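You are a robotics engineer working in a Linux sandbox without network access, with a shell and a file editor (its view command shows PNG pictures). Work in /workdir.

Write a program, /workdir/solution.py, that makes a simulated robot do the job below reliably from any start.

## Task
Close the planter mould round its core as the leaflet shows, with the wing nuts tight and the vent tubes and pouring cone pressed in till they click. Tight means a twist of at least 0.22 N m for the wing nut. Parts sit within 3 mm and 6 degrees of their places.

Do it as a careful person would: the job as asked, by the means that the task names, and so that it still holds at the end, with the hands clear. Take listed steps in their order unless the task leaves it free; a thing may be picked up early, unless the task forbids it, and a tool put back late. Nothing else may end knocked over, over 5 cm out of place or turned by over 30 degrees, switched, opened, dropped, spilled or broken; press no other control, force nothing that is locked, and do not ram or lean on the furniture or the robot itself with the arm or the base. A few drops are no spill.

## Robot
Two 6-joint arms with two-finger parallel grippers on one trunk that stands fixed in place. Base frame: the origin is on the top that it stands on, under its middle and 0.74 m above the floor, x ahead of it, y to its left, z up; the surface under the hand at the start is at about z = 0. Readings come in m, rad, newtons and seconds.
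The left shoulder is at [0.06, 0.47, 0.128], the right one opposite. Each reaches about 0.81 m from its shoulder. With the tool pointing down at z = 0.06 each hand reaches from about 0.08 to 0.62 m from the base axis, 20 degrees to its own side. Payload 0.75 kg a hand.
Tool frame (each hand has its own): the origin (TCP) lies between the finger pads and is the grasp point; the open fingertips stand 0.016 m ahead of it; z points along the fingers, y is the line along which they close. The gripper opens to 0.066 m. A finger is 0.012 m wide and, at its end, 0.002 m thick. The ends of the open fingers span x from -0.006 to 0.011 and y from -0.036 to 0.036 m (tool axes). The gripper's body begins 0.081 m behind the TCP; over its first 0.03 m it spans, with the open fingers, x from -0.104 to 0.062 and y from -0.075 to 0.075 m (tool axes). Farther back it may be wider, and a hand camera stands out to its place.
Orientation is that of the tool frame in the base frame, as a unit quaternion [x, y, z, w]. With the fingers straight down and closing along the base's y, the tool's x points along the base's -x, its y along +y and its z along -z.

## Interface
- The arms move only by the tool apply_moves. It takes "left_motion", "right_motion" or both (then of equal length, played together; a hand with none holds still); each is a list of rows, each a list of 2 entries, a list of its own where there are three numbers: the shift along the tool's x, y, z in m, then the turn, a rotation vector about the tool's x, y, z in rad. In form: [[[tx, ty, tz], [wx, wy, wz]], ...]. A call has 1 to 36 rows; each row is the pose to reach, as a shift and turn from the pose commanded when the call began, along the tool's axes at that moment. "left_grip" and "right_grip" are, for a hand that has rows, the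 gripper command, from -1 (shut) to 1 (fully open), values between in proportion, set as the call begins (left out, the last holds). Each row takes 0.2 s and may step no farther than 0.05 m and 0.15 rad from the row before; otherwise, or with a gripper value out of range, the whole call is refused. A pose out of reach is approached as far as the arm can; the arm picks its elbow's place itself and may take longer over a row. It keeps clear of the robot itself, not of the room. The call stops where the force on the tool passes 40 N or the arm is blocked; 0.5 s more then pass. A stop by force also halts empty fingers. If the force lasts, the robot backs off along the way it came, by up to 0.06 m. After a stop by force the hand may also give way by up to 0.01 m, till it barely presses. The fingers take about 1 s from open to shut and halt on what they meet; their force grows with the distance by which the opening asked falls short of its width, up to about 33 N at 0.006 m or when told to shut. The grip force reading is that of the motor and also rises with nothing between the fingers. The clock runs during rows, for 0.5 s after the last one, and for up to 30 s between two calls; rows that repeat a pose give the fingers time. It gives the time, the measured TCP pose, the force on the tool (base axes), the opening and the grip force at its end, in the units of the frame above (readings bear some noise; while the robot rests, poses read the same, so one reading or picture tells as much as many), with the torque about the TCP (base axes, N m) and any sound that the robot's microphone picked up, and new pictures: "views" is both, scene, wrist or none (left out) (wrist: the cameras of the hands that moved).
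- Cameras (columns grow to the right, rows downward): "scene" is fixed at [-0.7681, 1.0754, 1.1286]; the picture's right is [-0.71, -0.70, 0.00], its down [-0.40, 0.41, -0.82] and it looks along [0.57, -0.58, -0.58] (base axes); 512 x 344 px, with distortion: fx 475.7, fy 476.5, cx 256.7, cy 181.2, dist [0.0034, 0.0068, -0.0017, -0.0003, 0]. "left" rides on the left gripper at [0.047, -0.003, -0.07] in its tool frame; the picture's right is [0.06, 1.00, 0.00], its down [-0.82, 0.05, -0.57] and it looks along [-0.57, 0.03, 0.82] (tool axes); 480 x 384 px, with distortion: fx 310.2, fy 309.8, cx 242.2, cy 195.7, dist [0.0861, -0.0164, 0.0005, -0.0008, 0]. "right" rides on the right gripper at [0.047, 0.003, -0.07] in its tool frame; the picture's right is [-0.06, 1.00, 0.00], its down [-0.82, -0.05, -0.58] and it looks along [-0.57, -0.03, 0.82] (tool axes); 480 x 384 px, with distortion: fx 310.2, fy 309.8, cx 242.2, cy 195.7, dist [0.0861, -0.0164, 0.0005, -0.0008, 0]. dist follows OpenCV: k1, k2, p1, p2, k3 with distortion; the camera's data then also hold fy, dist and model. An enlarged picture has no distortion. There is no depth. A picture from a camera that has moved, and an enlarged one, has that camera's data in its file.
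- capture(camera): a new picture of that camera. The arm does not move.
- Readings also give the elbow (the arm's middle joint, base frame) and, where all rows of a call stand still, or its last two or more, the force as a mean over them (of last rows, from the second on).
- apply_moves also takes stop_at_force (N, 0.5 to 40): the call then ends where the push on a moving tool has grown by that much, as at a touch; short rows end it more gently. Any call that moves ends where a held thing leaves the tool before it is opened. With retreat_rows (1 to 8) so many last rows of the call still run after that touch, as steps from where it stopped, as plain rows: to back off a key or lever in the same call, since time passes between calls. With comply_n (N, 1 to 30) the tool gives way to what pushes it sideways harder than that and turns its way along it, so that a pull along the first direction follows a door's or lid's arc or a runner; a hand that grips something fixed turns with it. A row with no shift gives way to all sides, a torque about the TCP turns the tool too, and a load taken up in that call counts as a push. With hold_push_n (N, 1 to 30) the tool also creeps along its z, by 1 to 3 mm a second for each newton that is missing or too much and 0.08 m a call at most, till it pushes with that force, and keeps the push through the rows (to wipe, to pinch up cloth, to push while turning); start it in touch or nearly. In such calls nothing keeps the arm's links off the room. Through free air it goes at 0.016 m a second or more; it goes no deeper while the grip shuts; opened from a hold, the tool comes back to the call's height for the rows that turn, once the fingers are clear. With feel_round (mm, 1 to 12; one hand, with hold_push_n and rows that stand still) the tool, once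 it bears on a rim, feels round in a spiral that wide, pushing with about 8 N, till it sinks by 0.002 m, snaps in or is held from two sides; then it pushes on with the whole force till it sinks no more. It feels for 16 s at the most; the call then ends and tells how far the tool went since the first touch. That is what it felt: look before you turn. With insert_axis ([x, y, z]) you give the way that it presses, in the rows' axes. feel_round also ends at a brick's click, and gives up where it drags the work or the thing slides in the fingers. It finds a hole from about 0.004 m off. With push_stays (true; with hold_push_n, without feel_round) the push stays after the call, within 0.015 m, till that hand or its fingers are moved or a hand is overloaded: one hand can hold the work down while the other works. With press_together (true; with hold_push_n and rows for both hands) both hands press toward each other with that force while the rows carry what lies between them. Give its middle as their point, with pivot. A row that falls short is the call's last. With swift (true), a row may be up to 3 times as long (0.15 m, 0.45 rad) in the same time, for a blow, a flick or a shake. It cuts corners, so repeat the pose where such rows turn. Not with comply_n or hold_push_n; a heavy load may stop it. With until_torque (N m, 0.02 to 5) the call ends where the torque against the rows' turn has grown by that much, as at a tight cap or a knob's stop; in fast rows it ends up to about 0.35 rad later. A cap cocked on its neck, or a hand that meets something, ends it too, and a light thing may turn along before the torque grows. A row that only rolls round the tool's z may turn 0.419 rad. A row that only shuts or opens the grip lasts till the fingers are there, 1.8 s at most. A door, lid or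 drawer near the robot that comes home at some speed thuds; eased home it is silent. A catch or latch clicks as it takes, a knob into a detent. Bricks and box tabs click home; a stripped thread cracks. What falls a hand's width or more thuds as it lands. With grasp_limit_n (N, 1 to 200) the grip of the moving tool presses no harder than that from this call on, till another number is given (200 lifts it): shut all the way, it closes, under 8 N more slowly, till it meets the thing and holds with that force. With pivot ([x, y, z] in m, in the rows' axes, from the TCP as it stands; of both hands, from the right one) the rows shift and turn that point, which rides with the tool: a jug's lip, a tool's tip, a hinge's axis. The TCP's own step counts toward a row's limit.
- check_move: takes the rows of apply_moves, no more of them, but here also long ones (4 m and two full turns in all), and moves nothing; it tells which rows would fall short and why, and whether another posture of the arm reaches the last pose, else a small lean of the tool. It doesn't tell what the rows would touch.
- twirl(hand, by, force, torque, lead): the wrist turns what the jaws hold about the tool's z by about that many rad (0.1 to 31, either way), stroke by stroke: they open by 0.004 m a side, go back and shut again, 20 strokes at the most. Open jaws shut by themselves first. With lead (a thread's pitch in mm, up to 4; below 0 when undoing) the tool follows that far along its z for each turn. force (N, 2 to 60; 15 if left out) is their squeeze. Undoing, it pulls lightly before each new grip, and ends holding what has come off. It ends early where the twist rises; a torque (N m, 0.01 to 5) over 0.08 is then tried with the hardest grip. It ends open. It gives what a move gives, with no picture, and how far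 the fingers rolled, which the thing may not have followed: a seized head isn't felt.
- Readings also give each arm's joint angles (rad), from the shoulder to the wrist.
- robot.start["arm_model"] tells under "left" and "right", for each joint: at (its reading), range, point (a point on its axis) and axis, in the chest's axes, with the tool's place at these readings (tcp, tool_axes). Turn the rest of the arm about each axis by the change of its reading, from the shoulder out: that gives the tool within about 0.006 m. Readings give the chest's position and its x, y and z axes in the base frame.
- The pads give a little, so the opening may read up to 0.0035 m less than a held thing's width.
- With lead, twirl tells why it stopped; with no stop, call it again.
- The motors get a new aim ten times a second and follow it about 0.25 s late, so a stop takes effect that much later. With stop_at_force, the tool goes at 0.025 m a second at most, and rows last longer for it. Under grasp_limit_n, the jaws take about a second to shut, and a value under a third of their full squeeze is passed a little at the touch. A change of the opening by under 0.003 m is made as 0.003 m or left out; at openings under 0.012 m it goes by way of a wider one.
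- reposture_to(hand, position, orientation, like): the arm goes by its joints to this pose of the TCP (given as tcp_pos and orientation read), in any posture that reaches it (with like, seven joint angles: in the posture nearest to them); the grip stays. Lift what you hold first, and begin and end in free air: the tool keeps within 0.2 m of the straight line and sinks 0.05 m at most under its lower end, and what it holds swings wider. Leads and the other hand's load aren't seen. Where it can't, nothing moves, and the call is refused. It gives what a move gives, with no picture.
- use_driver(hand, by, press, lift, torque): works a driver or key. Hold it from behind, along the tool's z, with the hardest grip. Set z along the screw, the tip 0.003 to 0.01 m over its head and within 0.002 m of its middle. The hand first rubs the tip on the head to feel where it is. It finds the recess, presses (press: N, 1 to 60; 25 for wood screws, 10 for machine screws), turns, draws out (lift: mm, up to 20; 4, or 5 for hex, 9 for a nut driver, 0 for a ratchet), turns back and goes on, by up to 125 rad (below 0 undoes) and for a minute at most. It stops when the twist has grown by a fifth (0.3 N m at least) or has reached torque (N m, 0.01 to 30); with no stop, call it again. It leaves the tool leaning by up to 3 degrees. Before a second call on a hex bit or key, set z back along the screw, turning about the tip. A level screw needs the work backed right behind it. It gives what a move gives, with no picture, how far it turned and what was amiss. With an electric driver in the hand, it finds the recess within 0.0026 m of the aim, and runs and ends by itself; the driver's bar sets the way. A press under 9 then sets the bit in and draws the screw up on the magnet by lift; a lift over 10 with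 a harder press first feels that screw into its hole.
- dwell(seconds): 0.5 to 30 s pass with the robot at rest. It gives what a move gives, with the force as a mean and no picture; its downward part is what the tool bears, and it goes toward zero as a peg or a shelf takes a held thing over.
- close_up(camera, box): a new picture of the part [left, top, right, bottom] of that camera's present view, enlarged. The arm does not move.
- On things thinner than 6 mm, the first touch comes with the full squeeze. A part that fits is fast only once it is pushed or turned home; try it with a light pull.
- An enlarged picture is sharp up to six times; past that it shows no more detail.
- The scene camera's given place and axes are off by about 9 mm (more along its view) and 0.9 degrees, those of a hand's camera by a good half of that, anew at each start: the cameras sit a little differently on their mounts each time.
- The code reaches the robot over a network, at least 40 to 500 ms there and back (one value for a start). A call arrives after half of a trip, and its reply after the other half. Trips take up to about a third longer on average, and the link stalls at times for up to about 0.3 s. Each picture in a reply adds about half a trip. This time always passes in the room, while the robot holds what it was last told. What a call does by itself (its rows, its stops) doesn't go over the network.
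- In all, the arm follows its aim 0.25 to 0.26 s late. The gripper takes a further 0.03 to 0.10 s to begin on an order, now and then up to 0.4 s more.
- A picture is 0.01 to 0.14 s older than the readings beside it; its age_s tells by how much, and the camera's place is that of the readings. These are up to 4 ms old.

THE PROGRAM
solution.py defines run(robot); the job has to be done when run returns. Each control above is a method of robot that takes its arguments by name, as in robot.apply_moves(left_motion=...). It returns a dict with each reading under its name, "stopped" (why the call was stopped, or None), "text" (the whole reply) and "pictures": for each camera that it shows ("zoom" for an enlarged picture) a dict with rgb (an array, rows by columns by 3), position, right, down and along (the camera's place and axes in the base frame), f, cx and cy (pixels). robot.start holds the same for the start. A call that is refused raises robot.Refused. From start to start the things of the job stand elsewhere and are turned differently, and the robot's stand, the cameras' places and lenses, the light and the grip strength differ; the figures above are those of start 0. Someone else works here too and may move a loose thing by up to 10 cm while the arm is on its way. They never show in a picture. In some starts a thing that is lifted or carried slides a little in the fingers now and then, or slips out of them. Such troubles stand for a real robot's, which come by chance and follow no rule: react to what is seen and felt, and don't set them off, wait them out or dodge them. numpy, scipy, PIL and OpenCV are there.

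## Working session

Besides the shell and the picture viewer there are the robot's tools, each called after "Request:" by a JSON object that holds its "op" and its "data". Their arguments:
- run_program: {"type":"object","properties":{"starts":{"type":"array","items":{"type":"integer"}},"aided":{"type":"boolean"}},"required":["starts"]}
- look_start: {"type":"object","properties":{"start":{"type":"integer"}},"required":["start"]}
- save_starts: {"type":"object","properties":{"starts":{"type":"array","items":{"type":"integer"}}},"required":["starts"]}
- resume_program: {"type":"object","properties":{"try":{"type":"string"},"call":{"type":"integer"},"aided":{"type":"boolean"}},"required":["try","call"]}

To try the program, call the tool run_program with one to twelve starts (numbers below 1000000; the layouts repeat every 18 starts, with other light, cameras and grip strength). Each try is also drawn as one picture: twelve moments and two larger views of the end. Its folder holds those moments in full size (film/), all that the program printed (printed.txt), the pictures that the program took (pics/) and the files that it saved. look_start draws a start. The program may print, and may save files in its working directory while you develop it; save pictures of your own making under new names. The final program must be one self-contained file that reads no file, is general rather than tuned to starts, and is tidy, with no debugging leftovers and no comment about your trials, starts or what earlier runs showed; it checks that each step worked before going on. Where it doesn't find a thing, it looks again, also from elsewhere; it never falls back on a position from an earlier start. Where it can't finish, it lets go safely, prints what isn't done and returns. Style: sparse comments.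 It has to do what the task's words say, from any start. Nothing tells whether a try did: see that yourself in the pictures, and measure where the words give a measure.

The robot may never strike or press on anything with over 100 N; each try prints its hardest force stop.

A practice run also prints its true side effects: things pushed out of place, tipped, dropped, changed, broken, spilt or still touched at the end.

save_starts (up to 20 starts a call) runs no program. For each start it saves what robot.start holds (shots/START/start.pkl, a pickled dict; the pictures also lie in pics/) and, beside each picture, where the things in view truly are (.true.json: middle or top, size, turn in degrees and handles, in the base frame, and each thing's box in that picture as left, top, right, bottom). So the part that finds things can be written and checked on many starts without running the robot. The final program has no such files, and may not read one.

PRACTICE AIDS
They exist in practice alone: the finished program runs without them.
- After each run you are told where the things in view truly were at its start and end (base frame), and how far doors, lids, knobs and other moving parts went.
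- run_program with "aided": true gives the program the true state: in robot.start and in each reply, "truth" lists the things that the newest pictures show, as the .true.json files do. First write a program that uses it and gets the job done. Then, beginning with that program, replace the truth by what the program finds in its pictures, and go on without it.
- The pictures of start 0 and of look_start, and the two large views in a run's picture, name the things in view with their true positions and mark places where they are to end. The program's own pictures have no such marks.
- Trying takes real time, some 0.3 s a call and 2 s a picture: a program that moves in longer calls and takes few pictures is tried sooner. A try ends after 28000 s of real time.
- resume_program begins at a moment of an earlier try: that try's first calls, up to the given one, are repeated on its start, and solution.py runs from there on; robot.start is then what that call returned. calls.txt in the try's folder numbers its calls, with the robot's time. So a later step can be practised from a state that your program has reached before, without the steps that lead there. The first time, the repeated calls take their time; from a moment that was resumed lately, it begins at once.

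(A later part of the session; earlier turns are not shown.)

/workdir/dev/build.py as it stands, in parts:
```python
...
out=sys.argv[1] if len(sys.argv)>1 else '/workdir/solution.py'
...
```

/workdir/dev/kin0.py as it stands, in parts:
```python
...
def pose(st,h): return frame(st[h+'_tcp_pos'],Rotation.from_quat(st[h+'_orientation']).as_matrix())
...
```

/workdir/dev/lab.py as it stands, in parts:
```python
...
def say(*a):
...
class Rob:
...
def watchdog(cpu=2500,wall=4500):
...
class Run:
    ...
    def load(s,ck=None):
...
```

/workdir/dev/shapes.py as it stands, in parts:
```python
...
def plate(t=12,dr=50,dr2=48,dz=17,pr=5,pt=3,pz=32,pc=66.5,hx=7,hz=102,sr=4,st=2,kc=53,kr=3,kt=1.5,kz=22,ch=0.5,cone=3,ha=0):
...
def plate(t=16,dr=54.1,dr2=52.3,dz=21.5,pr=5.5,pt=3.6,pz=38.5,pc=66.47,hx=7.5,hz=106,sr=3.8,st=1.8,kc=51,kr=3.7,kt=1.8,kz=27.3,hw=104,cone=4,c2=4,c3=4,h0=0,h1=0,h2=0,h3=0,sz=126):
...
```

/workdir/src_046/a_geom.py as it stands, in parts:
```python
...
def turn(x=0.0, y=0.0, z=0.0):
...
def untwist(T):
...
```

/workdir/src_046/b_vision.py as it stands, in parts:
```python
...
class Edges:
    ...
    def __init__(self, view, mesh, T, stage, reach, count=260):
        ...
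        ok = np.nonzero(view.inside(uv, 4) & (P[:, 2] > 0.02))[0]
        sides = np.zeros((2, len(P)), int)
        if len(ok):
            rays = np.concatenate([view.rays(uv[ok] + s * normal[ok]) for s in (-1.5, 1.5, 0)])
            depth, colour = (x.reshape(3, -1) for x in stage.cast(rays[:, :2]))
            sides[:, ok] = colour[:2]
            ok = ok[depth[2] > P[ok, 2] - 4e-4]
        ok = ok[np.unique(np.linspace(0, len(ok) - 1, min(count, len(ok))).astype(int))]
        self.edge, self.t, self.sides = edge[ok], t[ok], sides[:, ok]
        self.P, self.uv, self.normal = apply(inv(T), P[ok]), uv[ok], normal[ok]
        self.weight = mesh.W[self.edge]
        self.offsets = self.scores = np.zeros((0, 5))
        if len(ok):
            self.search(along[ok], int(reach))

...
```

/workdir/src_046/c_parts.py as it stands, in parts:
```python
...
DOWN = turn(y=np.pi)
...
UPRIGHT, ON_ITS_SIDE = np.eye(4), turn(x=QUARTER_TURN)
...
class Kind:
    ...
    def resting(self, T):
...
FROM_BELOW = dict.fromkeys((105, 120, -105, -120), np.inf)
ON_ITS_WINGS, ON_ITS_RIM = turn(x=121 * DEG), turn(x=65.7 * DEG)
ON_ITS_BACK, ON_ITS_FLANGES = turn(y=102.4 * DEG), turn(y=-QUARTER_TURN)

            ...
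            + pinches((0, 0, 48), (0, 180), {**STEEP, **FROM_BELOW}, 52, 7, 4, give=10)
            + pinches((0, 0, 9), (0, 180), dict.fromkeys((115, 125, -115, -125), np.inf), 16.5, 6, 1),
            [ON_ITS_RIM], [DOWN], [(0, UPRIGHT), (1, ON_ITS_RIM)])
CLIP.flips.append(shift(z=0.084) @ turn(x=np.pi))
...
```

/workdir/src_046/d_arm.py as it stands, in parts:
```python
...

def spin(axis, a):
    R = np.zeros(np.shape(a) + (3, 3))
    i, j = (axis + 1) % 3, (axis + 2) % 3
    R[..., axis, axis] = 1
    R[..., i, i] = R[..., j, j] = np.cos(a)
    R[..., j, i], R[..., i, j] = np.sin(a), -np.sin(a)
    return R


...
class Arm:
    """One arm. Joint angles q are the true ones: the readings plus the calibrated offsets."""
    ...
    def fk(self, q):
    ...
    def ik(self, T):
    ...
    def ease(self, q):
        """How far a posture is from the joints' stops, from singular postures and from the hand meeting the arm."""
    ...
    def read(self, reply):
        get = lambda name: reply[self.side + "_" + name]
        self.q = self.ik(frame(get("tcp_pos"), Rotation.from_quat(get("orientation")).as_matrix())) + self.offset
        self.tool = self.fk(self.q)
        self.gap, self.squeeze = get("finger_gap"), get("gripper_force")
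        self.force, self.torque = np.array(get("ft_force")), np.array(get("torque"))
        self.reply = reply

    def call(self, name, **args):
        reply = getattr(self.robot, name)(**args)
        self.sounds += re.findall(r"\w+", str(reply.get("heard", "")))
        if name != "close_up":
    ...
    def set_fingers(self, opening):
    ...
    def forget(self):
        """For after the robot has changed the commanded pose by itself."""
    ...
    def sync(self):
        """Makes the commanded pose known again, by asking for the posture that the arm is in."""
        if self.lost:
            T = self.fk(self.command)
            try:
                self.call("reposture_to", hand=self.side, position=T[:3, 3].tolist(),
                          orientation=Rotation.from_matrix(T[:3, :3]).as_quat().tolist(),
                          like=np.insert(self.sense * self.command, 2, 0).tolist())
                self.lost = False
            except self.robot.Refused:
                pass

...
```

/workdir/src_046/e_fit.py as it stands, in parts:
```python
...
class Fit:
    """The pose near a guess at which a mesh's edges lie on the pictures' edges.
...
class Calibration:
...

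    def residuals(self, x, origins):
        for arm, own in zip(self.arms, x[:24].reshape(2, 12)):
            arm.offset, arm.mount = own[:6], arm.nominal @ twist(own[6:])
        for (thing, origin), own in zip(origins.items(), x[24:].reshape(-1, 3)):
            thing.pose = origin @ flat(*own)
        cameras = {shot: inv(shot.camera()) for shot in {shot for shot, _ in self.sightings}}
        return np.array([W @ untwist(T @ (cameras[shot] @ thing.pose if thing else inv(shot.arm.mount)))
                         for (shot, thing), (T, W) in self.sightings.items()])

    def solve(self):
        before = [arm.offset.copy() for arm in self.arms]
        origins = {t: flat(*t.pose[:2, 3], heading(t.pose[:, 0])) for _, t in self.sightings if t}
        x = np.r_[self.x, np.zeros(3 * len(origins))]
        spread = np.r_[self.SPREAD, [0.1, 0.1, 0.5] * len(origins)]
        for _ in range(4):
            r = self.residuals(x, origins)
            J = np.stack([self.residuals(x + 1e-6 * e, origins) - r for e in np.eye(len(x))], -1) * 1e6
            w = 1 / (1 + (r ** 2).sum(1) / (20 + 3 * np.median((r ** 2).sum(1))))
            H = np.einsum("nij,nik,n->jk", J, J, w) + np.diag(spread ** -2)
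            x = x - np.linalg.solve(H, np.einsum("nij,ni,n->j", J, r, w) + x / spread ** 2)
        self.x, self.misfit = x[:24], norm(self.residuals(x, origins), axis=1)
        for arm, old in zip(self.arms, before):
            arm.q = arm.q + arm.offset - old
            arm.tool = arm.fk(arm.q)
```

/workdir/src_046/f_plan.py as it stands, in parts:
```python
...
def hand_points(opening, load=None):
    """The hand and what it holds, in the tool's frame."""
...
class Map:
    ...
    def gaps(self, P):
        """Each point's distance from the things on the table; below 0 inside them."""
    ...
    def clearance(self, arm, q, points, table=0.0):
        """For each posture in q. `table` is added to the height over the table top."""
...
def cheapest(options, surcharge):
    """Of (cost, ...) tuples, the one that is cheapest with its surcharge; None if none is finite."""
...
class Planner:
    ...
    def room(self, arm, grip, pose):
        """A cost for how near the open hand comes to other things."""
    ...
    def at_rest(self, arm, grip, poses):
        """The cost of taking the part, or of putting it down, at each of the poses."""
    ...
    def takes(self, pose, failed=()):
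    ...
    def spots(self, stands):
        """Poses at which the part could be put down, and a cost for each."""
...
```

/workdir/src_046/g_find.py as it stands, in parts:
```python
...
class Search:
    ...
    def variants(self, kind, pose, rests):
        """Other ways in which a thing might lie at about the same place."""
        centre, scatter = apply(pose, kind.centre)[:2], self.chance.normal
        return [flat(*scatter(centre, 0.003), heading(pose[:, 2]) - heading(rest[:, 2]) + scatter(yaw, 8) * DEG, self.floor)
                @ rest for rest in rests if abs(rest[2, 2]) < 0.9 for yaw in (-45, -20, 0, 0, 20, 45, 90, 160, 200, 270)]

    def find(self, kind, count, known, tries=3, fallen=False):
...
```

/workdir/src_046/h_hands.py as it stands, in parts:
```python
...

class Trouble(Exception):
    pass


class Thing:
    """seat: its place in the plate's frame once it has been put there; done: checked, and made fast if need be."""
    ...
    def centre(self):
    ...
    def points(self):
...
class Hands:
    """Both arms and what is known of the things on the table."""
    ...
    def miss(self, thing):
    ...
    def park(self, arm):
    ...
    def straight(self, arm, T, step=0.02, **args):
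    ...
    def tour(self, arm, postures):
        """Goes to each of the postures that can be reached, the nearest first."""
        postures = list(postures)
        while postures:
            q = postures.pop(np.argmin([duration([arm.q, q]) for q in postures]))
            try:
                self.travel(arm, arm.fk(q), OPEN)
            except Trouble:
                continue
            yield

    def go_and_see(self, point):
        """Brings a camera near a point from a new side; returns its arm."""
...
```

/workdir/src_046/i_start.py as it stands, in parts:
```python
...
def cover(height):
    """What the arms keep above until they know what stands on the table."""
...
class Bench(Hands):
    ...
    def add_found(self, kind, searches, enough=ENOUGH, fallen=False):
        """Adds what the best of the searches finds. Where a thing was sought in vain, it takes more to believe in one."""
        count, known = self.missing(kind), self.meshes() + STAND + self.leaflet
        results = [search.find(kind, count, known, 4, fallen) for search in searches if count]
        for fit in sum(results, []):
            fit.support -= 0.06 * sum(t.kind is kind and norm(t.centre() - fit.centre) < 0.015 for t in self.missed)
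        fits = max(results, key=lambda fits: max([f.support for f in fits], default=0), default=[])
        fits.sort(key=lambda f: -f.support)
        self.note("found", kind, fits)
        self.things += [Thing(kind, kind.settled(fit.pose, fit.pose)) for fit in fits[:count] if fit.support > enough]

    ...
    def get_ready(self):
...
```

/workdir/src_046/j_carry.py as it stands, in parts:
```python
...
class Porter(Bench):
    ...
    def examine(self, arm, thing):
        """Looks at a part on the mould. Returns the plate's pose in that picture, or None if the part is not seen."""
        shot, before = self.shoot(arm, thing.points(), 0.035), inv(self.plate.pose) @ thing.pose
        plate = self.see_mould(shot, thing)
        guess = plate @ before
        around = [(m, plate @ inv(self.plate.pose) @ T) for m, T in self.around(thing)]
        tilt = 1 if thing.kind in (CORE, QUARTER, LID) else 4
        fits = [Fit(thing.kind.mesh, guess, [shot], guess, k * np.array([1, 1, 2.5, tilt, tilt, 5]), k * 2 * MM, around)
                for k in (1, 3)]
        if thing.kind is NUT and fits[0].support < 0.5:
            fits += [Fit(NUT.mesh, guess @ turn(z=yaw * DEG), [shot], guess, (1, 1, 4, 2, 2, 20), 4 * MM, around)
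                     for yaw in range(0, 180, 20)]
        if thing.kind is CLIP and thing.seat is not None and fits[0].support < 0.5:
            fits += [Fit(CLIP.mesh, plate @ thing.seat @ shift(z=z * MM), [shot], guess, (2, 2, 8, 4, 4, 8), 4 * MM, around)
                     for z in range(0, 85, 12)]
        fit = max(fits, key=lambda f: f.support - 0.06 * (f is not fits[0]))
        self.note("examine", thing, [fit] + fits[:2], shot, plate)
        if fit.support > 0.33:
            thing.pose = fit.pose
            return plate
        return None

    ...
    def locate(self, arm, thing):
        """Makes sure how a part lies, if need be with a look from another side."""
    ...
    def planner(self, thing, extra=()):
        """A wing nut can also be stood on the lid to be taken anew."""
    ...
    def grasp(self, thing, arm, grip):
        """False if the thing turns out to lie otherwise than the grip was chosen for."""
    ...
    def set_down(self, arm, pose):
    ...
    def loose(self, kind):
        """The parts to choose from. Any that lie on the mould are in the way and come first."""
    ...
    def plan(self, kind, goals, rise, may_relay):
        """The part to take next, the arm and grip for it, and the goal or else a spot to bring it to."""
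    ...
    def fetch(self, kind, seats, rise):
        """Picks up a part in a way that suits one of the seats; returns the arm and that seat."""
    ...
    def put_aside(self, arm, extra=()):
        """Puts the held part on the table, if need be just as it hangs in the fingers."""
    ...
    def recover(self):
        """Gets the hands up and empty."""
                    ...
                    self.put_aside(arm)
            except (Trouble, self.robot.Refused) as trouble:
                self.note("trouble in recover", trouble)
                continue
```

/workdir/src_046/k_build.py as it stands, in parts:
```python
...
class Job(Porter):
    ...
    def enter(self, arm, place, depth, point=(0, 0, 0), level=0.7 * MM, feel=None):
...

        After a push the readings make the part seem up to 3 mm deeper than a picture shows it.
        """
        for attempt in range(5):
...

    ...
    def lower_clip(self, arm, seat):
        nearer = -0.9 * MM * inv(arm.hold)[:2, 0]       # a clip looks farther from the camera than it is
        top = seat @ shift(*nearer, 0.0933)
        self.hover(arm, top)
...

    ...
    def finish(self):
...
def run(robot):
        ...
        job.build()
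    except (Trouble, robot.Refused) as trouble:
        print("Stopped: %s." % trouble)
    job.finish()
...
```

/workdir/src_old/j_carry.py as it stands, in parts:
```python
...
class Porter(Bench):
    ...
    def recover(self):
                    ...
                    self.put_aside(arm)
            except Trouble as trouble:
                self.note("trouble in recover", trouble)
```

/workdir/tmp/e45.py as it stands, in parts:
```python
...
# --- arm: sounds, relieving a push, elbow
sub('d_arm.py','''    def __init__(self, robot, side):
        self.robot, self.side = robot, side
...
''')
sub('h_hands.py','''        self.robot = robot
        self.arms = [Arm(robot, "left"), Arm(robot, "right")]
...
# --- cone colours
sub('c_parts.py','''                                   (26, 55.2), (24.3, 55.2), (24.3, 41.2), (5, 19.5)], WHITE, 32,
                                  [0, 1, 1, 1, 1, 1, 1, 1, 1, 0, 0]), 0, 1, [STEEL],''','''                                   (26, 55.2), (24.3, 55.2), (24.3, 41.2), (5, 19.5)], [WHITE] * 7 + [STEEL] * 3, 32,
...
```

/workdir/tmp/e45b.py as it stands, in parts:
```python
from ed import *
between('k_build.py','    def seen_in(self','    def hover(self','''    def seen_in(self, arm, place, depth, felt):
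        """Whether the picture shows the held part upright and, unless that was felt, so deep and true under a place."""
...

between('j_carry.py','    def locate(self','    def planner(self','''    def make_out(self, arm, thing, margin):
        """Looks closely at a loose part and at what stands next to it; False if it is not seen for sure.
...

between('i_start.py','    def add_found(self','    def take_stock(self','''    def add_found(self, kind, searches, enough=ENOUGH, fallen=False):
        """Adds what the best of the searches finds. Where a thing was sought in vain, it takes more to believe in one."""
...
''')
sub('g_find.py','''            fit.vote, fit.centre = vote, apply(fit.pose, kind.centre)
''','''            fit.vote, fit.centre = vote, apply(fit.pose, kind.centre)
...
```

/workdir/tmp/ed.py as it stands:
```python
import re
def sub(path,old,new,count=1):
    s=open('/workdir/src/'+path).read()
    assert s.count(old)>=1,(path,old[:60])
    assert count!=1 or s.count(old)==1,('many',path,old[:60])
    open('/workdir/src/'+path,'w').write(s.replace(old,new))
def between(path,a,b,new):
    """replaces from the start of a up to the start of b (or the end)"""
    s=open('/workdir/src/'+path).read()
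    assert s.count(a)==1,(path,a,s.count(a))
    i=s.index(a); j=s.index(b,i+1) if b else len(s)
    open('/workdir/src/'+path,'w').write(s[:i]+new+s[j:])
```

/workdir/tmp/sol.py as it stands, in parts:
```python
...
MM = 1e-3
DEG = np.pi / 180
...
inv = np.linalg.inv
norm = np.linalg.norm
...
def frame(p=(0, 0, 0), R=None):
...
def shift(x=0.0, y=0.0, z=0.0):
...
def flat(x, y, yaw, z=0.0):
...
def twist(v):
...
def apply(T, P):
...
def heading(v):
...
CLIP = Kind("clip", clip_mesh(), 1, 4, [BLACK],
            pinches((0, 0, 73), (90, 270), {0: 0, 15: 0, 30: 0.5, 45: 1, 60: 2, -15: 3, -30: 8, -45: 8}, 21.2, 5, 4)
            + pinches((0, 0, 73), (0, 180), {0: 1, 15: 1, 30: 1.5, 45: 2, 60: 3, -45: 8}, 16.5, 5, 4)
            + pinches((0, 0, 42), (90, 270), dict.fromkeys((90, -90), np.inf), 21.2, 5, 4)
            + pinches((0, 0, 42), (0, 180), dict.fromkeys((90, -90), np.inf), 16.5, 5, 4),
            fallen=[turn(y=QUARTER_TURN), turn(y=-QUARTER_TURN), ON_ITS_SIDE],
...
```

```bash
cd /workdir/tmp; cat > e47.py <<'E'
from ed import *
sub('b_vision.py','''        self.edge, self.t, self.sides = edge[ok], t[ok], sides[:, ok]
        self.P, self.uv, self.normal = apply(inv(T), P[ok]), uv[ok], normal[ok]
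        self.weight = mesh.W[self.edge]
''','''        self.P, self.uv, self.normal = apply(inv(T), P[ok]), uv[ok], normal[ok]
        self.weight, self.sides = mesh.W[edge[ok]], sides[:, ok]
''')
sub('d_arm.py','''        get = lambda name: reply[self.side + "_" + name]
        self.q = self.ik(frame(get("tcp_pos"), Rotation.from_quat(get("orientation")).as_matrix())) + self.offset
        self.tool = self.fk(self.q)
        self.gap, self.squeeze = get("finger_gap"), get("gripper_force")
        self.force, self.torque = np.array(get("ft_force")), np.array(get("torque"))
        self.reply = reply

    def call(self, name, **args):
        reply = getattr(self.robot, name)(**args)
''','''        position, orientation, self.gap, self.torque = (
            reply[self.side + name] for name in ("_tcp_pos", "_orientation", "_finger_gap", "_torque"))
        self.q = self.ik(frame(position, Rotation.from_quat(orientation).as_matrix())) + self.offset
        self.tool, self.reply = self.fk(self.q), reply

    def call(self, name, **args):
        try:
            reply = getattr(self.robot, name)(**args)
        except self.robot.Refused as refusal:
            self.forget()
            raise Trouble("the robot refused a call (%s)" % refusal) from refusal
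''')
sub('d_arm.py','''            except self.robot.Refused:
''','''            except Trouble:
''')
sub('d_arm.py','''def spin(axis, a):''','''class Trouble(Exception):
    """A step did not work out."""


def spin(axis, a):''')
sub('h_hands.py','''class Trouble(Exception):
    pass


''','')
sub('e_fit.py','''    def residuals(self, x, origins):
        for arm, own in zip(self.arms, x[:24].reshape(2, 12)):
            arm.offset, arm.mount = own[:6], arm.nominal @ twist(own[6:])
        for (thing, origin), own in zip(origins.items(), x[24:].reshape(-1, 3)):
            thing.pose = origin @ flat(*own)
''','''    def adopt(self, x, origins):
        for arm, own in zip(self.arms, x[:24].reshape(2, 12)):
            arm.offset, arm.mount = own[:6], arm.nominal @ twist(own[6:])
        for (thing, origin), own in zip(origins.items(), x[24:].reshape(-1, 3)):
            thing.pose = origin @ flat(*own)

    def residuals(self, x, origins):
        self.adopt(x, origins)
''')
sub('e_fit.py','''        self.x, self.misfit = x[:24], norm(self.residuals(x, origins), axis=1)
''','''        self.x = x[:24]
        self.adopt(x, origins)
        self.note("solved", x, origins)
''')
sub('e_fit.py','''        for arm, old in zip(self.arms, before):
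            arm.q = arm.q + arm.offset - old
            arm.tool = arm.fk(arm.q)
''','''        for arm, old in zip(self.arms, before):
            arm.q = arm.q + arm.offset - old
            arm.tool = arm.fk(arm.q)

    def note(self, what, x, origins):
        self.misfit = norm(self.residuals(x, origins), axis=1)
''')
sub('j_carry.py','''            except (Trouble, self.robot.Refused) as trouble:
                self.note("trouble in recover", trouble)
                continue''','''            except Trouble as trouble:
                print("While clearing the hands: %s." % trouble)
                self.note("trouble in recover", trouble)''')
sub('k_build.py','''            except (Trouble, self.robot.Refused) as trouble:
                self.note("TROUBLE", trouble)
''','''            except (Trouble, ValueError) as trouble:
                print("Setback with the %s: %s." % (kind.name, trouble))
                self.note("TROUBLE", trouble)
''')
sub('k_build.py','''            except (Trouble, self.robot.Refused) as trouble:
                print("Could not''','''            except Trouble as trouble:
                print("Could not''')
sub('k_build.py','''    except (Trouble, robot.Refused) as trouble:
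''','''    except Exception as trouble:
''')
sub('g_find.py','''        return [flat(*scatter(centre, 0.003), heading(pose[:, 2]) - heading(rest[:, 2]) + scatter(yaw, 8) * DEG, self.floor)
                @ rest for rest in rests if abs(rest[2, 2]) < 0.9 for yaw in (-45, -20, 0, 0, 20, 45, 90, 160, 200, 270)]
''','''        lying = [(rest, heading(pose[:, 2]) - heading(rest[:, 2])) for rest in rests if abs(rest[2, 2]) < 0.9]
        return [flat(*scatter(centre, 0.003), along + scatter(yaw, 8) * DEG, self.floor) @ rest
                for rest, along in lying for yaw in (-45, -20, 0, 0, 20, 45, 90, 160, 200, 270)]
''')
sub('i_start.py','''"""Adds what the best of the searches finds. Where a thing was sought in vain, it takes more to believe in one."""''',
 '''"""Adds what the best of the searches finds; where a thing was sought in vain, it takes more evidence."""''')
sub('j_carry.py','''            fits += [Fit(CLIP.mesh, plate @ thing.seat @ shift(z=z * MM), [shot], guess, (2, 2, 8, 4, 4, 8), 4 * MM, around)
                     for z in range(0, 85, 12)]
''','''            raised = [plate @ thing.seat @ shift(z=z * MM) for z in range(0, 85, 12)]
            fits += [Fit(CLIP.mesh, pose, [shot], guess, (2, 2, 8, 4, 4, 8), 4 * MM, around) for pose in raised]
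''')
sub('k_build.py','''        After a push the readings make the part seem up to 3 mm deeper than a picture shows it.
''','''        The soft arm yields under a push, so the readings then overstate the depth and a picture has the last word.
''')
sub('k_build.py','''        nearer = -0.9 * MM * inv(arm.hold)[:2, 0]       # a clip looks farther from the camera than it is
''','''        nearer = -0.9 * MM * inv(arm.hold)[:2, 0]       # the black clip's outline puts it too far from the camera
''')
E
python e47.py; cd ..; cat >> dev/lab.py <<'E'
Arm.force=property(lambda a:np.array(a.reply[a.side+'_ft_force']))
Arm.squeeze=property(lambda a:a.reply[a.side+'_gripper_force'])
E
python dev/build.py tmp/sol.py; awk 'length>120' tmp/sol.py; python dev/flakes.py tmp/sol.py; cat dev/t_near.py
```

```text
tmp/sol.py 2297 lines; longest 120
unused local a in lathe
unused local offset in roll
unused local error in __init__
unused local share in __init__
unused local cameras in residuals
unused local C in silhouette
unused local score in votes
unused local centre in variants
unused local scatter in variants
unused local maps in find
unused local scores in find
unused local near in find
unused local held in meshes
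unused local pose in place_leaflet
unused local known in add_found
unused local guess in examine
unused local around in examine
unused local tilt in examine
unused local x in shoves
unused local hand in shoves
unused local spot in from_above
unused globals ['k', 'run']
unused methods []
unused attrs []
from lab import *
import sys
Hands.note=lambda *a:None
def can_shove(job,th):
    hand, everything, others = hand_points(0), job.map(), job.map([th])
    for c, arm, tools, step in sorted(job.shoves(th), key=lambda o: o[0]):
        q = arm.ik(np.r_[tools, tools @ BACK])
        if arm.ease(q).min() > 0.05 and min(everything.clearance(arm, q[:1], hand, 0.02).min(), others.clearance(arm, q, hand, 0.02).min()) > 0.003:
            return arm.side,step,tools[0][:3,2]
if __name__=='__main__':
  job=pickle.load(open('/workdir/runs/044_start25/ck_13_550.pkl','rb'))
  for th in job.loose(NUT):
    t0=time.time(); print(apply(inv(job.plate.pose),th.centre()),th.centre(),len(job.planner(th).takes(th.pose)),can_shove(job,th),time.time()-t0)
  rng=np.random.default_rng(1)
  CK={CLIP:7,NUT:12,TUBE:16,CONE:18}
  for kind in (NUT,TUBE,CLIP,CONE):
    res=[]; t0=time.time()
    for run in ('044_start18','044_start20','044_start24','044_start28','044_start35'):
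        job=pickle.load(open('/workdir/runs/%s/ck_%d.pkl'%(run,CK[kind]),'rb'))
        th=job.loose(kind)[0]; m=job.map([th])
        for k in range(6):
            for _ in range(300):
                rests=kind.rests[1:2]*(kind is not CLIP)+kind.fallen*(kind is not CONE); rest=rests[rng.integers(len(rests))]
                c=rng.uniform(-.15,.15,2); on=abs(c).max()<.1
                pose=job.plate.pose@flat(*c,rng.uniform(0,6.28),.0185*on)@rest
                if m.gaps(apply(pose,kind.points)).min()>0 and abs(c).max()>.075: break
            th.pose=pose; takes=any(job.planner(th).takes(pose@f) for f in kind.flips)
            r=2 if takes else 1 if can_shove(job,th) else 0; res.append(r)
            if not r: print('   none',run[-2:],np.round(c*1e3),np.round(th.centre()*1e3))
    print(kind.name,np.bincount(res,minlength=3),'%.0fs'%(time.time()-t0),flush=True)
```

```bash
cd /workdir/dev; cat > t_cone2.py <<'E'
from lab import *
Hands.note=lambda *a:None
rng=np.random.default_rng(0)
for extra in (None,110):
  if extra: CONE.stands.append((6,CONE.resting(turn(x=extra*DEG))))
  for run in ('046_start55','046_start57','046_start59','046_start63'):
    job=pickle.load(open('/workdir/runs/%s/ck_18.pkl'%run,'rb'))
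    th=job.loose(CONE)[0]; m=job.map([th]); c0=th.centre()[:2]
    for k in range(3):
        for _ in range(100):
            c=c0+rng.uniform(0,1)*(job.plate.pose[:2,3]-c0)*(k>0)
            th.pose=flat(*c,0)@CONE.fallen[0]
            if m.gaps(th.points()).min()>0: break
        t0=time.time(); takes=job.planner(th).takes(th.pose)
        p=job.plan(CONE,job.plate.pose@np.array(SEATS[CONE]),.05,True)
        print(extra,run[-2:],np.round(c,2),len(takes),p and (p[1].side,np.round(p[2].pose[:3,2],2),p[4] is not None and np.round(np.degrees(np.arccos(p[4][2,2])))),'%.0fs'%(time.time()-t0),flush=True)
E
timeout 550 python t_cone2.py
```

```text
None 55 [ 0.51 -0.44] 6 None 1s
None 55 [ 0.5  -0.42] 6 None 1s
None 55 [ 0.5  -0.43] 6 None 1s
None 57 [ 0.2  -0.48] 4 None 1s
None 57 [ 0.25 -0.18] 3 None 1s
None 57 [ 0.26 -0.12] 3 None 1s
None 59 [ 0.29 -0.31] 4 None 1s
None 59 [ 0.29 -0.31] 4 None 1s
None 59 [ 0.29 -0.3 ] 4 None 1s
None 63 [ 0.51 -0.34] 6 None 1s
None 63 [ 0.46 -0.26] 5 None 1s
None 63 [ 0.5  -0.33] 6 None 1s
110 55 [ 0.51 -0.44] 6 ('right', array([ 0.  , -0.82,  0.57]), np.float64(110.0)) 1s
110 55 [ 0.33 -0.13] 3 None 1s
110 55 [ 0.34 -0.14] 3 None 1s
110 57 [ 0.2  -0.48] 4 ('right', array([ 0.  , -0.82,  0.57]), np.float64(110.0)) 1s
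110 57 [ 0.23 -0.29] 0 None 0s
110 57 [ 0.26 -0.14] 3 None 1s
110 59 [ 0.29 -0.31] 4 ('right', array([ 0.  , -0.82,  0.57]), np.float64(110.0)) 1s
110 59 [ 0.27 -0.16] 3 None 1s
110 59 [ 0.28 -0.26] 5 ('right', array([ 0.  , -0.82,  0.57]), np.float64(110.0)) 1s
110 63 [ 0.51 -0.34] 6 ('right', array([-0.  , -0.82,  0.57]), np.float64(110.0)) 1s
110 63 [ 0.48 -0.3 ] 5 ('right', array([-0.  , -0.82,  0.57]), np.float64(110.0)) 1s
110 63 [ 0.49 -0.31] 6 ('right', array([-0.  , -0.82,  0.57]), np.float64(110.0)) 1s
```

```bash
cd /workdir/tmp; cat > e48.py <<'E'
from ed import *
sub('c_parts.py','''dict.fromkeys((115, 125, -115, -125), np.inf), 16.5, 6, 1),
            [ON_ITS_RIM], [DOWN], [(0, UPRIGHT), (1, ON_ITS_RIM)])''','''dict.fromkeys((120, 135, 150, -120, -135, -150), np.inf), 16.5, 6, 1),
            [ON_ITS_RIM], [DOWN], [(0, UPRIGHT), (1, ON_ITS_RIM), (6, TOPPLING)])''')
sub('c_parts.py','''ON_ITS_WINGS, ON_ITS_RIM = turn(x=121 * DEG), turn(x=65.7 * DEG)
''','''ON_ITS_WINGS, ON_ITS_RIM, TOPPLING = turn(x=121 * DEG), turn(x=65.7 * DEG), turn(x=105 * DEG)
''')
E
python e48.py; cd ../dev; sed -i 's/for extra in (None,110)/for extra in (None,)/' t_cone2.py; timeout 550 python t_cone2.py; ls /workdir/dev | tr '\n' ' '
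```

```text
None 55 [ 0.51 -0.44] 10 ('right', array([ 0.  , -0.5 ,  0.87]), np.float64(105.0)) 1s
None 55 [ 0.5  -0.42] 10 ('right', array([ 0.  , -0.5 ,  0.87]), np.float64(105.0)) 1s
None 55 [ 0.5  -0.43] 10 ('right', array([ 0.  , -0.5 ,  0.87]), np.float64(105.0)) 1s
None 57 [ 0.2  -0.48] 6 ('right', array([-0.  , -0.87,  0.5 ]), np.float64(105.0)) 1s
None 57 [ 0.25 -0.18] 6 ('left', array([-0.  , -0.5 ,  0.87]), np.float64(105.0)) 1s
None 57 [ 0.26 -0.12] 5 None 1s
None 59 [ 0.29 -0.31] 9 ('right', array([ 0.  , -0.5 ,  0.87]), np.float64(105.0)) 1s
None 59 [ 0.29 -0.31] 9 ('right', array([ 0.  , -0.5 ,  0.87]), np.float64(105.0)) 1s
None 59 [ 0.29 -0.3 ] 8 ('right', array([ 0.  , -0.5 ,  0.87]), np.float64(105.0)) 1s
None 63 [ 0.51 -0.34] 10 ('right', array([ 0.  , -0.5 ,  0.87]), np.float64(105.0)) 2s
None 63 [ 0.46 -0.26] 9 ('right', array([ 0.  , -0.5 ,  0.87]), np.float64(105.0)) 2s
None 63 [ 0.5  -0.33] 10 ('right', array([ 0.  , -0.5 ,  0.87]), np.float64(105.0)) 2s
__pycache__ a_tmp.py base.py build.py dbg.py eng.py ex.py fit_base.py fit_finger.py fit_lid.py fit_parts.py fit_plate.py fit_plate2.py flakes.py full.py kin0.py lab.py last.sh leaf.py mont.py p_relax.py part.py servo0.py servo1.py servo2.py servo3.py servo4.py servo5.py servo6.py servo7.py servo8.py servo9.py shapes.py show7.py show8.py sum.sh t1.py t_45.py t_above.py t_bias.py t_blk.py t_body.py t_body2.py t_c40.py t_calls.py t_collect.py t_cone2.py t_cover.py t_end.py t_enter.py t_fall.py t_find.py t_fing.py t_fing2.py t_fing3.py t_flip.py t_mo.py t_moved.py t_near.py t_pl.py t_plan.py t_q.py t_rep.py t_scene.py t_seat.py t_show.py t_side.py t_slip.py t_stiff.py t_take.py test_cal.py 
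```

```bash
cd /workdir; cat > solution.py <<'E'
import sys; sys.path.insert(0,'/workdir/dev')
from lab import *
def bring(job,th,stands,grips):
    pl=job.planner(th); spots,costs=pl.spots(stands); opts=[]
    for c,arm,g in pl.takes(th.pose):
        if g in grips:
            at=pl.at_rest(arm,g,spots)+costs+c+2*norm(spots[:,:2,3]-th.pose[:2,3],axis=1)
            opts+=[(at[k],arm,g,spots[k]) for k in np.argsort(at)[:5]]
    b=cheapest(opts,lambda a,g,s:pl.room(a,g,s)); say('bring',b and b[0])
    _,arm,g,spot=b
    if not job.grasp(th,arm,g): return bring(job,th,stands,grips)
    job.straight(arm,shift(z=.03)@arm.tool); job.set_down(arm,spot)
@guarded
def run(robot,box):
    job=Job(Rob(robot)); box.append(job)
    job.get_ready()
    th=job.loose(CONE)[0]
    if th.pose[2,2]>.9: bring(job,th,[(0,CONE.rests[1])],CONE.grips)
    job.locate(job.go_and_see(th.centre()),th)
    bring(job,th,[(0,CONE.resting(turn(x=165*DEG)))],CONE.grips[-12:])
    try: job.miss(th)
    except Trouble: pass
    job.missed=[]
    for k in range(4):
        try:
            arm,seat=job.fetch(CONE,SEATS[CONE],.05); say('FETCHED',arm.grip.cost); job.put_aside(arm); break
        except Trouble as t: say('TROUBLE',t); job.recover()
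    job.finish()
E
```

```text
(no output)
```

Request:
{"op": "run_program", "data": {"starts": [55,57,59], "aided": true}}

```text
start 55: the program ran to its end; ended at 164 s after 81 calls; force stops 0; side effects: none; picture: runs/047_start55/film.png
truly, at the start (base frame, m): mould plate middle [0.242, 0.019, 0.063], turned 102.0 degrees; mould core middle [0.424, 0.058, 0.035], turned -76.0 degrees; mould quarter middle [0.267, 0.222, 0.045], turned -24.0 degrees; flange clip middle [0.207, 0.401, 0.047], turned 98.0 degrees; mould quarter middle [0.076, 0.243, 0.045], turned -103.0 degrees; flange clip middle [0.259, 0.408, 0.047], turned 98.0 degrees; mould quarter middle [0.433, 0.203, 0.045], turned -92.0 degrees; flange clip middle [0.31, 0.415, 0.047], turned 98.0 degrees; mould quarter middle [0.436, 0.32, 0.045], turned 73.0 degrees; flange clip middle [0.362, 0.422, 0.047], turned 98.0 degrees; mould lid middle [0.07, -0.258, 0.015], turned 31.0 degrees; wing nut middle [0.552, -0.318, 0.009], turned 46.0 degrees; vent tube middle [0.279, -0.153, 0.007], turned 175.0 degrees; wing nut middle [0.325, -0.543, 0.009], turned -160.0 degrees; vent tube middle [0.289, -0.461, 0.007], turned -107.0 degrees; wing nut middle [0.255, -0.311, 0.009], turned -29.0 degrees
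truly, at the end (base frame, m): mould plate middle [0.242, 0.019, 0.063], turned 102.0 degrees; mould core middle [0.424, 0.058, 0.035], turned -76.0 degrees; mould quarter middle [0.267, 0.222, 0.045], turned -24.0 degrees; flange clip middle [0.207, 0.401, 0.047], turned 98.0 degrees; mould quarter middle [0.076, 0.243, 0.045], turned -103.0 degrees; flange clip middle [0.259, 0.408, 0.047], turned 98.0 degrees; mould quarter middle [0.433, 0.203, 0.045], turned -92.0 degrees; flange clip middle [0.31, 0.415, 0.047], turned 98.0 degrees; mould quarter middle [0.436, 0.32, 0.045], turned 73.0 degrees; flange clip middle [0.362, 0.422, 0.047], turned 98.0 degrees; mould lid middle [0.07, -0.258, 0.015], turned 31.0 degrees; vent tube middle [0.279, -0.153, 0.007], turned 175.0 degrees; wing nut middle [0.325, -0.543, 0.009], turned -160.0 degrees; vent tube middle [0.289, -0.461, 0.007], turned -107.0 degrees; vent tube middle [0.321, -0.286, 0.007], turned -153.0 degrees; wing nut middle [0.47, -0.095, 0.009], turned 110.0 degrees

start 57: the program ran to its end; ended at 163 s after 71 calls; force stops 0; side effects: none; picture: runs/047_start57/film.png
truly, at the start (base frame, m): mould plate middle [0.285, 0.02, 0.063], turned 167.0 degrees; mould core middle [0.47, -0.034, 0.035], turned -32.0 degrees; mould quarter middle [0.231, 0.221, 0.045], turned -58.0 degrees; flange clip middle [0.253, 0.387, 0.047], turned 95.0 degrees; mould quarter middle [0.022, 0.331, 0.045], turned 49.0 degrees; flange clip middle [0.305, 0.391, 0.047], turned 95.0 degrees; mould quarter middle [0.408, 0.23, 0.045], turned -45.0 degrees; flange clip middle [0.357, 0.396, 0.047], turned 95.0 degrees; mould quarter middle [0.597, 0.331, 0.045], turned -50.0 degrees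; flange clip middle [0.408, 0.401, 0.047], turned 95.0 degrees; mould lid middle [0.152, -0.24, 0.015], turned 31.0 degrees; wing nut middle [0.51, -0.267, 0.009], turned -19.0 degrees; vent tube middle [0.332, -0.348, 0.007], turned 136.0 degrees; wing nut middle [0.327, -0.148, 0.009], turned -91.0 degrees; vent tube middle [0.309, -0.265, 0.007], turned -132.0 degrees; wing nut middle [0.517, -0.102, 0.009], turned 174.0 degrees
truly, at the end (base frame, m): mould plate middle [0.285, 0.02, 0.063], turned 167.0 degrees; mould core middle [0.47, -0.034, 0.035], turned -32.0 degrees; mould quarter middle [0.231, 0.221, 0.045], turned -58.0 degrees; flange clip middle [0.253, 0.387, 0.047], turned 95.0 degrees; mould quarter middle [0.022, 0.331, 0.045], turned 49.0 degrees; flange clip middle [0.305, 0.391, 0.047], turned 95.0 degrees; mould quarter middle [0.408, 0.23, 0.045], turned -45.0 degrees; flange clip middle [0.357, 0.396, 0.047], turned 95.0 degrees; mould quarter middle [0.597, 0.331, 0.045], turned -50.0 degrees; flange clip middle [0.408, 0.401, 0.047], turned 95.0 degrees; mould lid middle [0.152, -0.24, 0.015], turned 31.0 degrees; wing nut middle [0.51, -0.267, 0.009], turned -19.0 degrees; vent tube middle [0.332, -0.348, 0.007], turned 136.0 degrees; wing nut middle [0.327, -0.148, 0.009], turned -91.0 degrees; vent tube middle [0.309, -0.265, 0.007], turned -132.0 degrees; wing nut middle [0.517, -0.102, 0.009], turned 174.0 degrees

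start 59: the program ran to its end; ended at 275 s after 134 calls; force stops 0; side effects: none; picture: runs/047_start59/film.png
truly, at the start (base frame, m): mould plate middle [0.253, 0.092, 0.063], turned 86.0 degrees; mould core middle [0.485, 0.042, 0.035], turned 179.0 degrees; mould quarter middle [0.054, 0.166, 0.045], turned -43.0 degrees; flange clip middle [0.223, 0.494, 0.047], turned 72.0 degrees; mould quarter middle [0.172, 0.293, 0.045], turned 14.0 degrees; flange clip middle [0.272, 0.478, 0.047], turned 72.0 degrees; mould quarter middle [0.358, 0.291, 0.045], turned -173.0 degrees; flange clip middle [0.322, 0.462, 0.047], turned 72.0 degrees; mould quarter middle [0.452, 0.275, 0.045], turned -151.0 degrees; flange clip middle [0.371, 0.446, 0.047], turned 72.0 degrees; mould lid middle [0.136, -0.138, 0.015], turned -9.0 degrees; vent tube middle [0.457, -0.378, 0.007], turned -109.0 degrees; wing nut middle [0.07, -0.342, 0.009], turned 80.0 degrees; vent tube middle [0.493, -0.021, 0.007], turned -32.0 degrees; wing nut middle [0.601, -0.271, 0.009], turned 122.0 degrees; vent tube middle [0.494, -0.206, 0.007], turned -92.0 degrees
truly, at the end (base frame, m): mould plate middle [0.253, 0.092, 0.063], turned 86.0 degrees; mould core middle [0.485, 0.042, 0.035], turned 179.0 degrees; mould quarter middle [0.054, 0.166, 0.045], turned -43.0 degrees; flange clip middle [0.223, 0.494, 0.047], turned 72.0 degrees; mould quarter middle [0.172, 0.293, 0.045], turned 14.0 degrees; flange clip middle [0.272, 0.478, 0.047], turned 72.0 degrees; mould quarter middle [0.358, 0.291, 0.045], turned -173.0 degrees; flange clip middle [0.322, 0.462, 0.047], turned 72.0 degrees; mould quarter middle [0.452, 0.275, 0.045], turned -151.0 degrees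; flange clip middle [0.371, 0.446, 0.047], turned 72.0 degrees; mould lid middle [0.136, -0.138, 0.015], turned -9.0 degrees; wing nut middle [0.196, -0.449, 0.009], turned -44.0 degrees; vent tube middle [0.457, -0.378, 0.007], turned -109.0 degrees; wing nut middle [0.07, -0.342, 0.009], turned 80.0 degrees; vent tube middle [0.493, -0.021, 0.007], turned -32.0 degrees; wing nut middle [0.601, -0.271, 0.009], turned 122.0 degrees
```

```bash
cd /workdir; for s in 55 57 59; do echo "## $s"; grep -v "^  found\|first\|misfit" runs/047_start$s/o.txt | cut -c1-200 | tail -40; done
```

```text
## 55
  leaflet 0.011 [548.2 -35.7 3.4 -0.1 0.1 3.8] (np.float64(0.83), np.float64(803.0))
bring 0.7303941105840455
  locate ['0.82/100', '0.81/100', '0.83/100'] [-3.3 -3.6 2. 0.1 0. -1.4]
  at [ 1. 0.6 0.1 -0.2 0. -0.1]
  gap 0.0471 32.8
  held 0.47/183 [-0.7 0. 0. 0. 0.5 0. ] 0.48/182 [-0.6 -0.3 -0.1 -0.7 0.5 -0.9]
  locate ['0.95/103', '0.95/103', '0.95/104'] [-3. -0.4 0.1 2.2 2.3 -0.2]
bring None
Traceback (most recent call last):
  File "/workdir/dev/lab.py", line 102, in run
    try: f(robot,box)
         ~^^^^^^^^^^^
  File "solution.py", line 20, in run
    bring(job,th,[(0,CONE.resting(turn(x=165*DEG)))],CONE.grips[-12:])
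    ~~~~~^^^^^^^^^^^^^^^^^^^^^^^^^^^^^^^^^^^^^^^^^^^^^^^^^^^^^^^^^^^^^
  File "solution.py", line 10, in bring
    _,arm,g,spot=b
    ^^^^^^^^^^^^
TypeError: cannot unpack non-iterable NoneType object

calls 81 sim 164 wall 132 in calls 107 cpu 24
## 57
  leaflet 0.011 [550.9 6.5 4.6 0.2 -0.6 -0.2] (np.float64(0.84), np.float64(795.0))
bring 2.380670410161233
  locate ['0.86/100', '0.87/100', '0.86/100'] [-2. -2.9 1. 0.1 0. 0. ]
   [71 apply_moves]  right hand out of reach, approached as far as the arm can: row 2 (row 2: the arm would meet the robot's body; short by 0.006 m and 0.0 rad)
Traceback (most recent call last):
  File "/workdir/dev/lab.py", line 102, in run
    try: f(robot,box)
         ~^^^^^^^^^^^
  File "solution.py", line 18, in run
    if th.pose[2,2]>.9: bring(job,th,[(0,CONE.rests[1])],CONE.grips)
                        ~~~~~^^^^^^^^^^^^^^^^^^^^^^^^^^^^^^^^^^^^^^^
  File "solution.py", line 11, in bring
    if not job.grasp(th,arm,g): return bring(job,th,stands,grips)
           ~~~~~~~~~^^^^^^^^^^
  File "/workdir/src/j_carry.py", line 137, in grasp
    raise Trouble("the fingers did not get round a %s" % thing.kind.name)
eng.Trouble: the fingers did not get round a pouring cone

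calls 71 sim 163 wall 123 in calls 99 cpu 22
## 59
  leaflet 0.011 [548.4 61.2 3.6 0. -0.6 0.1] (np.float64(0.77), np.float64(715.0))
bring 0.6717472270965795
  locate ['0.91/91', '0.93/91', '0.95/91'] [0.6 3.6 2. 0. 0. 0.6]
  at [-1.4 -0.4 1.2 0.1 0.2 0.1]
  gap 0.0461 31.6
  held 0.36/164 [-2. -0.7 1.5 0.4 -1.2 -0.3] 0.39/165 [-4.7 -0.1 4.4 -0.2 -3.2 -0.3]
  locate ['0.32/100', '0.73/101', '0.70/101'] [-2.3 -5.9 0.2 1.5 0.4 -5.8]
bring 2.9126730839254447
  locate ['0.30/120', '0.27/120', '0.29/94'] [ 0.4 0.7 0.8 -0.6 1.1 0.7]
  locate ['0.81/108', '0.82/108', '0.81/108'] [0.3 0.7 0.9 0.1 2. 0.5]
  at [-0.1 -0.6 1.1 0. -0.2 -0.3]
  gap 0.0146 33.0
  held 0.30/139 [-1. 0. 1.6 -0.7 -0.1 -1.2] 0.38/134 [-1.6 -0.1 3.4 -0.9 -1.4 -2. ]
  plans [inf] [9]
  relay (np.float64(14.6), 'right', array([ 246.7, -221.9,   39.4,  102.3,   27.4,   21. ]))
  take pouring cone right [ 0.301 -0.364 0.028] -1.0 [-0. -0.5 0.87] inf
  locate ['0.63/120', '0.66/120', '0.41/103'] [ 1.7 0.3 1.2 0. -0.2 -3.5]
  at [-0.1 0.5 0.6 0. -0.2 -0.1]
  gap 0.0146 31.9
  held 0.41/220 [ 0.5 -0.1 -0.7 -0.3 0.3 0.2] 0.41/220 [ 0.5 -0.1 -0.8 -0.2 0.3 0.3]
  plans [2.7] [15]
  take pouring cone right [ 0.26 -0.245 0.032] -0.26 [-0. -0.71 -0.71] 1.5
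  locate ['0.56/96', '0.50/96', '0.75/94'] [ -4.7 5.8 -13.4 -33.7 -17.6 0.5]
  plans [1.7] [22]
  take pouring cone right [ 0.256 -0.239 0.019] 0.41 [-0. -0.71 -0.71] 1.5
  locate ['0.78/96', '0.77/96', '0.77/96'] [ 0. 0.6 0.3 0.2 1. -0.2]
  at [ 0.3 0.5 0.2 -0.2 0. -0.1]
  gap 0.047 31.6
FETCHED 1.5
  held 0.41/167 [-0.4 0.1 1.6 0. -1.5 0.1] 0.59/164 [-4.6 -0.4 6.1 -1.1 13.1 -1.1]
calls 134 sim 275 wall 214 in calls 184 cpu 31
```

```bash
cd /workdir; cat > solution.py <<'E'
import sys; sys.path.insert(0,'/workdir/dev')
from lab import *
def run(robot):
    watchdog(); job=Job(robot); rng=np.random.default_rng(int(robot.start['right_tcp_pos'][0]*1e4)); out=[]
    arm=job.arms[1]; job.fixtures=cover(130)
    for a in job.arms: job.park(a)
    m=Map(STAND)
    T0=frame(arm.shoulder*[1,1,0]+[.19,.1,.2])@DOWN
    job.go(arm,arm.ik(T0))
    for opening in (.064,.026):
        arm.set_fingers(opening); arm.forget(); arm.sync(); n=0; origin=inv(arm.fk(arm.command))
        for _ in range(200000):
            r,a,z=rng.uniform(.11,.2),rng.uniform(-.3,1.6),rng.uniform(.015,.08)
            T=frame(arm.shoulder*[1,1,0]+[r*np.cos(a),r*np.sin(a),z])@turn(z=rng.uniform(0,6.28))@DOWN@turn(y=rng.uniform(-75,75)*DEG)
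            q=arm.ik(np.array([T,T@BACK]))
            if arm.ease(q).min()<.02 or m.clearance(arm,q,hand_points(opening),.002).min()<.0005: continue
            path=[arm.fk(arm.command+(q[1]-arm.command)*k/3) for k in (1,2,3)]+[T]
            rows=[untwist(origin@p) for p in path]
            try: o=robot.check_move(right_motion=[[x[:3].tolist(),x[3:].tolist()] for x in rows]); t=o['text']
            except robot.Refused as e: t='REF %s'%e
            out.append((opening,q[0],T,t)); n+=1
            if n<6: say(t[:600])
            if n>=350: break
    pickle.dump(out,open('chk.pkl','wb'))
E
```

```text
(no output)
```

Request:
{"op": "run_program", "data": {"starts": [55,57], "aided": true}}

```text
start 55: the program ran to its end; ended at 92 s after 709 calls; force stops 0; side effects: none; picture: runs/048_start55/film.png
truly, at the start (base frame, m): mould plate middle [0.242, 0.019, 0.063], turned 102.0 degrees; mould core middle [0.424, 0.058, 0.035], turned -76.0 degrees; mould quarter middle [0.267, 0.222, 0.045], turned -24.0 degrees; flange clip middle [0.207, 0.401, 0.047], turned 98.0 degrees; mould quarter middle [0.076, 0.243, 0.045], turned -103.0 degrees; flange clip middle [0.259, 0.408, 0.047], turned 98.0 degrees; mould quarter middle [0.433, 0.203, 0.045], turned -92.0 degrees; flange clip middle [0.31, 0.415, 0.047], turned 98.0 degrees; mould quarter middle [0.436, 0.32, 0.045], turned 73.0 degrees; flange clip middle [0.362, 0.422, 0.047], turned 98.0 degrees; mould lid middle [0.07, -0.258, 0.015], turned 31.0 degrees; wing nut middle [0.552, -0.318, 0.009], turned 46.0 degrees; vent tube middle [0.279, -0.153, 0.007], turned 175.0 degrees; wing nut middle [0.325, -0.543, 0.009], turned -160.0 degrees; vent tube middle [0.289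, -0.461, 0.007], turned -107.0 degrees; wing nut middle [0.255, -0.311, 0.009], turned -29.0 degrees
truly, at the end (base frame, m): mould plate middle [0.242, 0.019, 0.063], turned 102.0 degrees; mould core middle [0.424, 0.058, 0.035], turned -76.0 degrees; mould quarter middle [0.267, 0.222, 0.045], turned -24.0 degrees; flange clip middle [0.207, 0.401, 0.047], turned 98.0 degrees; mould quarter middle [0.076, 0.243, 0.045], turned -103.0 degrees; flange clip middle [0.259, 0.408, 0.047], turned 98.0 degrees; mould quarter middle [0.433, 0.203, 0.045], turned -92.0 degrees; flange clip middle [0.31, 0.415, 0.047], turned 98.0 degrees; mould quarter middle [0.436, 0.32, 0.045], turned 73.0 degrees; flange clip middle [0.362, 0.422, 0.047], turned 98.0 degrees; mould lid middle [0.07, -0.258, 0.015], turned 31.0 degrees; wing nut middle [0.552, -0.318, 0.009], turned 46.0 degrees; vent tube middle [0.279, -0.153, 0.007], turned 175.0 degrees; wing nut middle [0.325, -0.543, 0.009], turned -160.0 degrees; vent tube middle [0.289, -0.461, 0.007], turned -107.0 degrees; wing nut middle [0.255, -0.311, 0.009], turned -29.0 degrees

start 57: the program ran to its end; ended at 208 s after 709 calls; force stops 0; side effects: none; picture: runs/048_start57/film.png
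truly, at the start (base frame, m): mould plate middle [0.285, 0.02, 0.063], turned 167.0 degrees; mould core middle [0.47, -0.034, 0.035], turned -32.0 degrees; mould quarter middle [0.231, 0.221, 0.045], turned -58.0 degrees; flange clip middle [0.253, 0.387, 0.047], turned 95.0 degrees; mould quarter middle [0.022, 0.331, 0.045], turned 49.0 degrees; flange clip middle [0.305, 0.391, 0.047], turned 95.0 degrees; mould quarter middle [0.408, 0.23, 0.045], turned -45.0 degrees; flange clip middle [0.357, 0.396, 0.047], turned 95.0 degrees; mould quarter middle [0.597, 0.331, 0.045], turned -50.0 degrees; flange clip middle [0.408, 0.401, 0.047], turned 95.0 degrees; mould lid middle [0.152, -0.24, 0.015], turned 31.0 degrees; wing nut middle [0.51, -0.267, 0.009], turned -19.0 degrees; vent tube middle [0.332, -0.348, 0.007], turned 136.0 degrees; wing nut middle [0.327, -0.148, 0.009], turned -91.0 degrees; vent tube middle [0.309, -0.265, 0.007], turned -132.0 degrees; wing nut middle [0.517, -0.102, 0.009], turned 174.0 degrees
truly, at the end (base frame, m): mould plate middle [0.285, 0.02, 0.063], turned 167.0 degrees; mould core middle [0.47, -0.034, 0.035], turned -32.0 degrees; mould quarter middle [0.231, 0.221, 0.045], turned -58.0 degrees; flange clip middle [0.253, 0.387, 0.047], turned 95.0 degrees; mould quarter middle [0.022, 0.331, 0.045], turned 49.0 degrees; flange clip middle [0.305, 0.391, 0.047], turned 95.0 degrees; mould quarter middle [0.408, 0.23, 0.045], turned -45.0 degrees; flange clip middle [0.357, 0.396, 0.047], turned 95.0 degrees; mould quarter middle [0.597, 0.331, 0.045], turned -50.0 degrees; flange clip middle [0.408, 0.401, 0.047], turned 95.0 degrees; mould lid middle [0.152, -0.24, 0.015], turned 31.0 degrees; wing nut middle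 [0.51, -0.267, 0.009], turned -19.0 degrees; vent tube middle [0.332, -0.348, 0.007], turned 136.0 degrees; wing nut middle [0.327, -0.148, 0.009], turned -91.0 degrees; vent tube middle [0.309, -0.265, 0.007], turned -132.0 degrees; wing nut middle [0.517, -0.102, 0.009], turned 174.0 degrees
```

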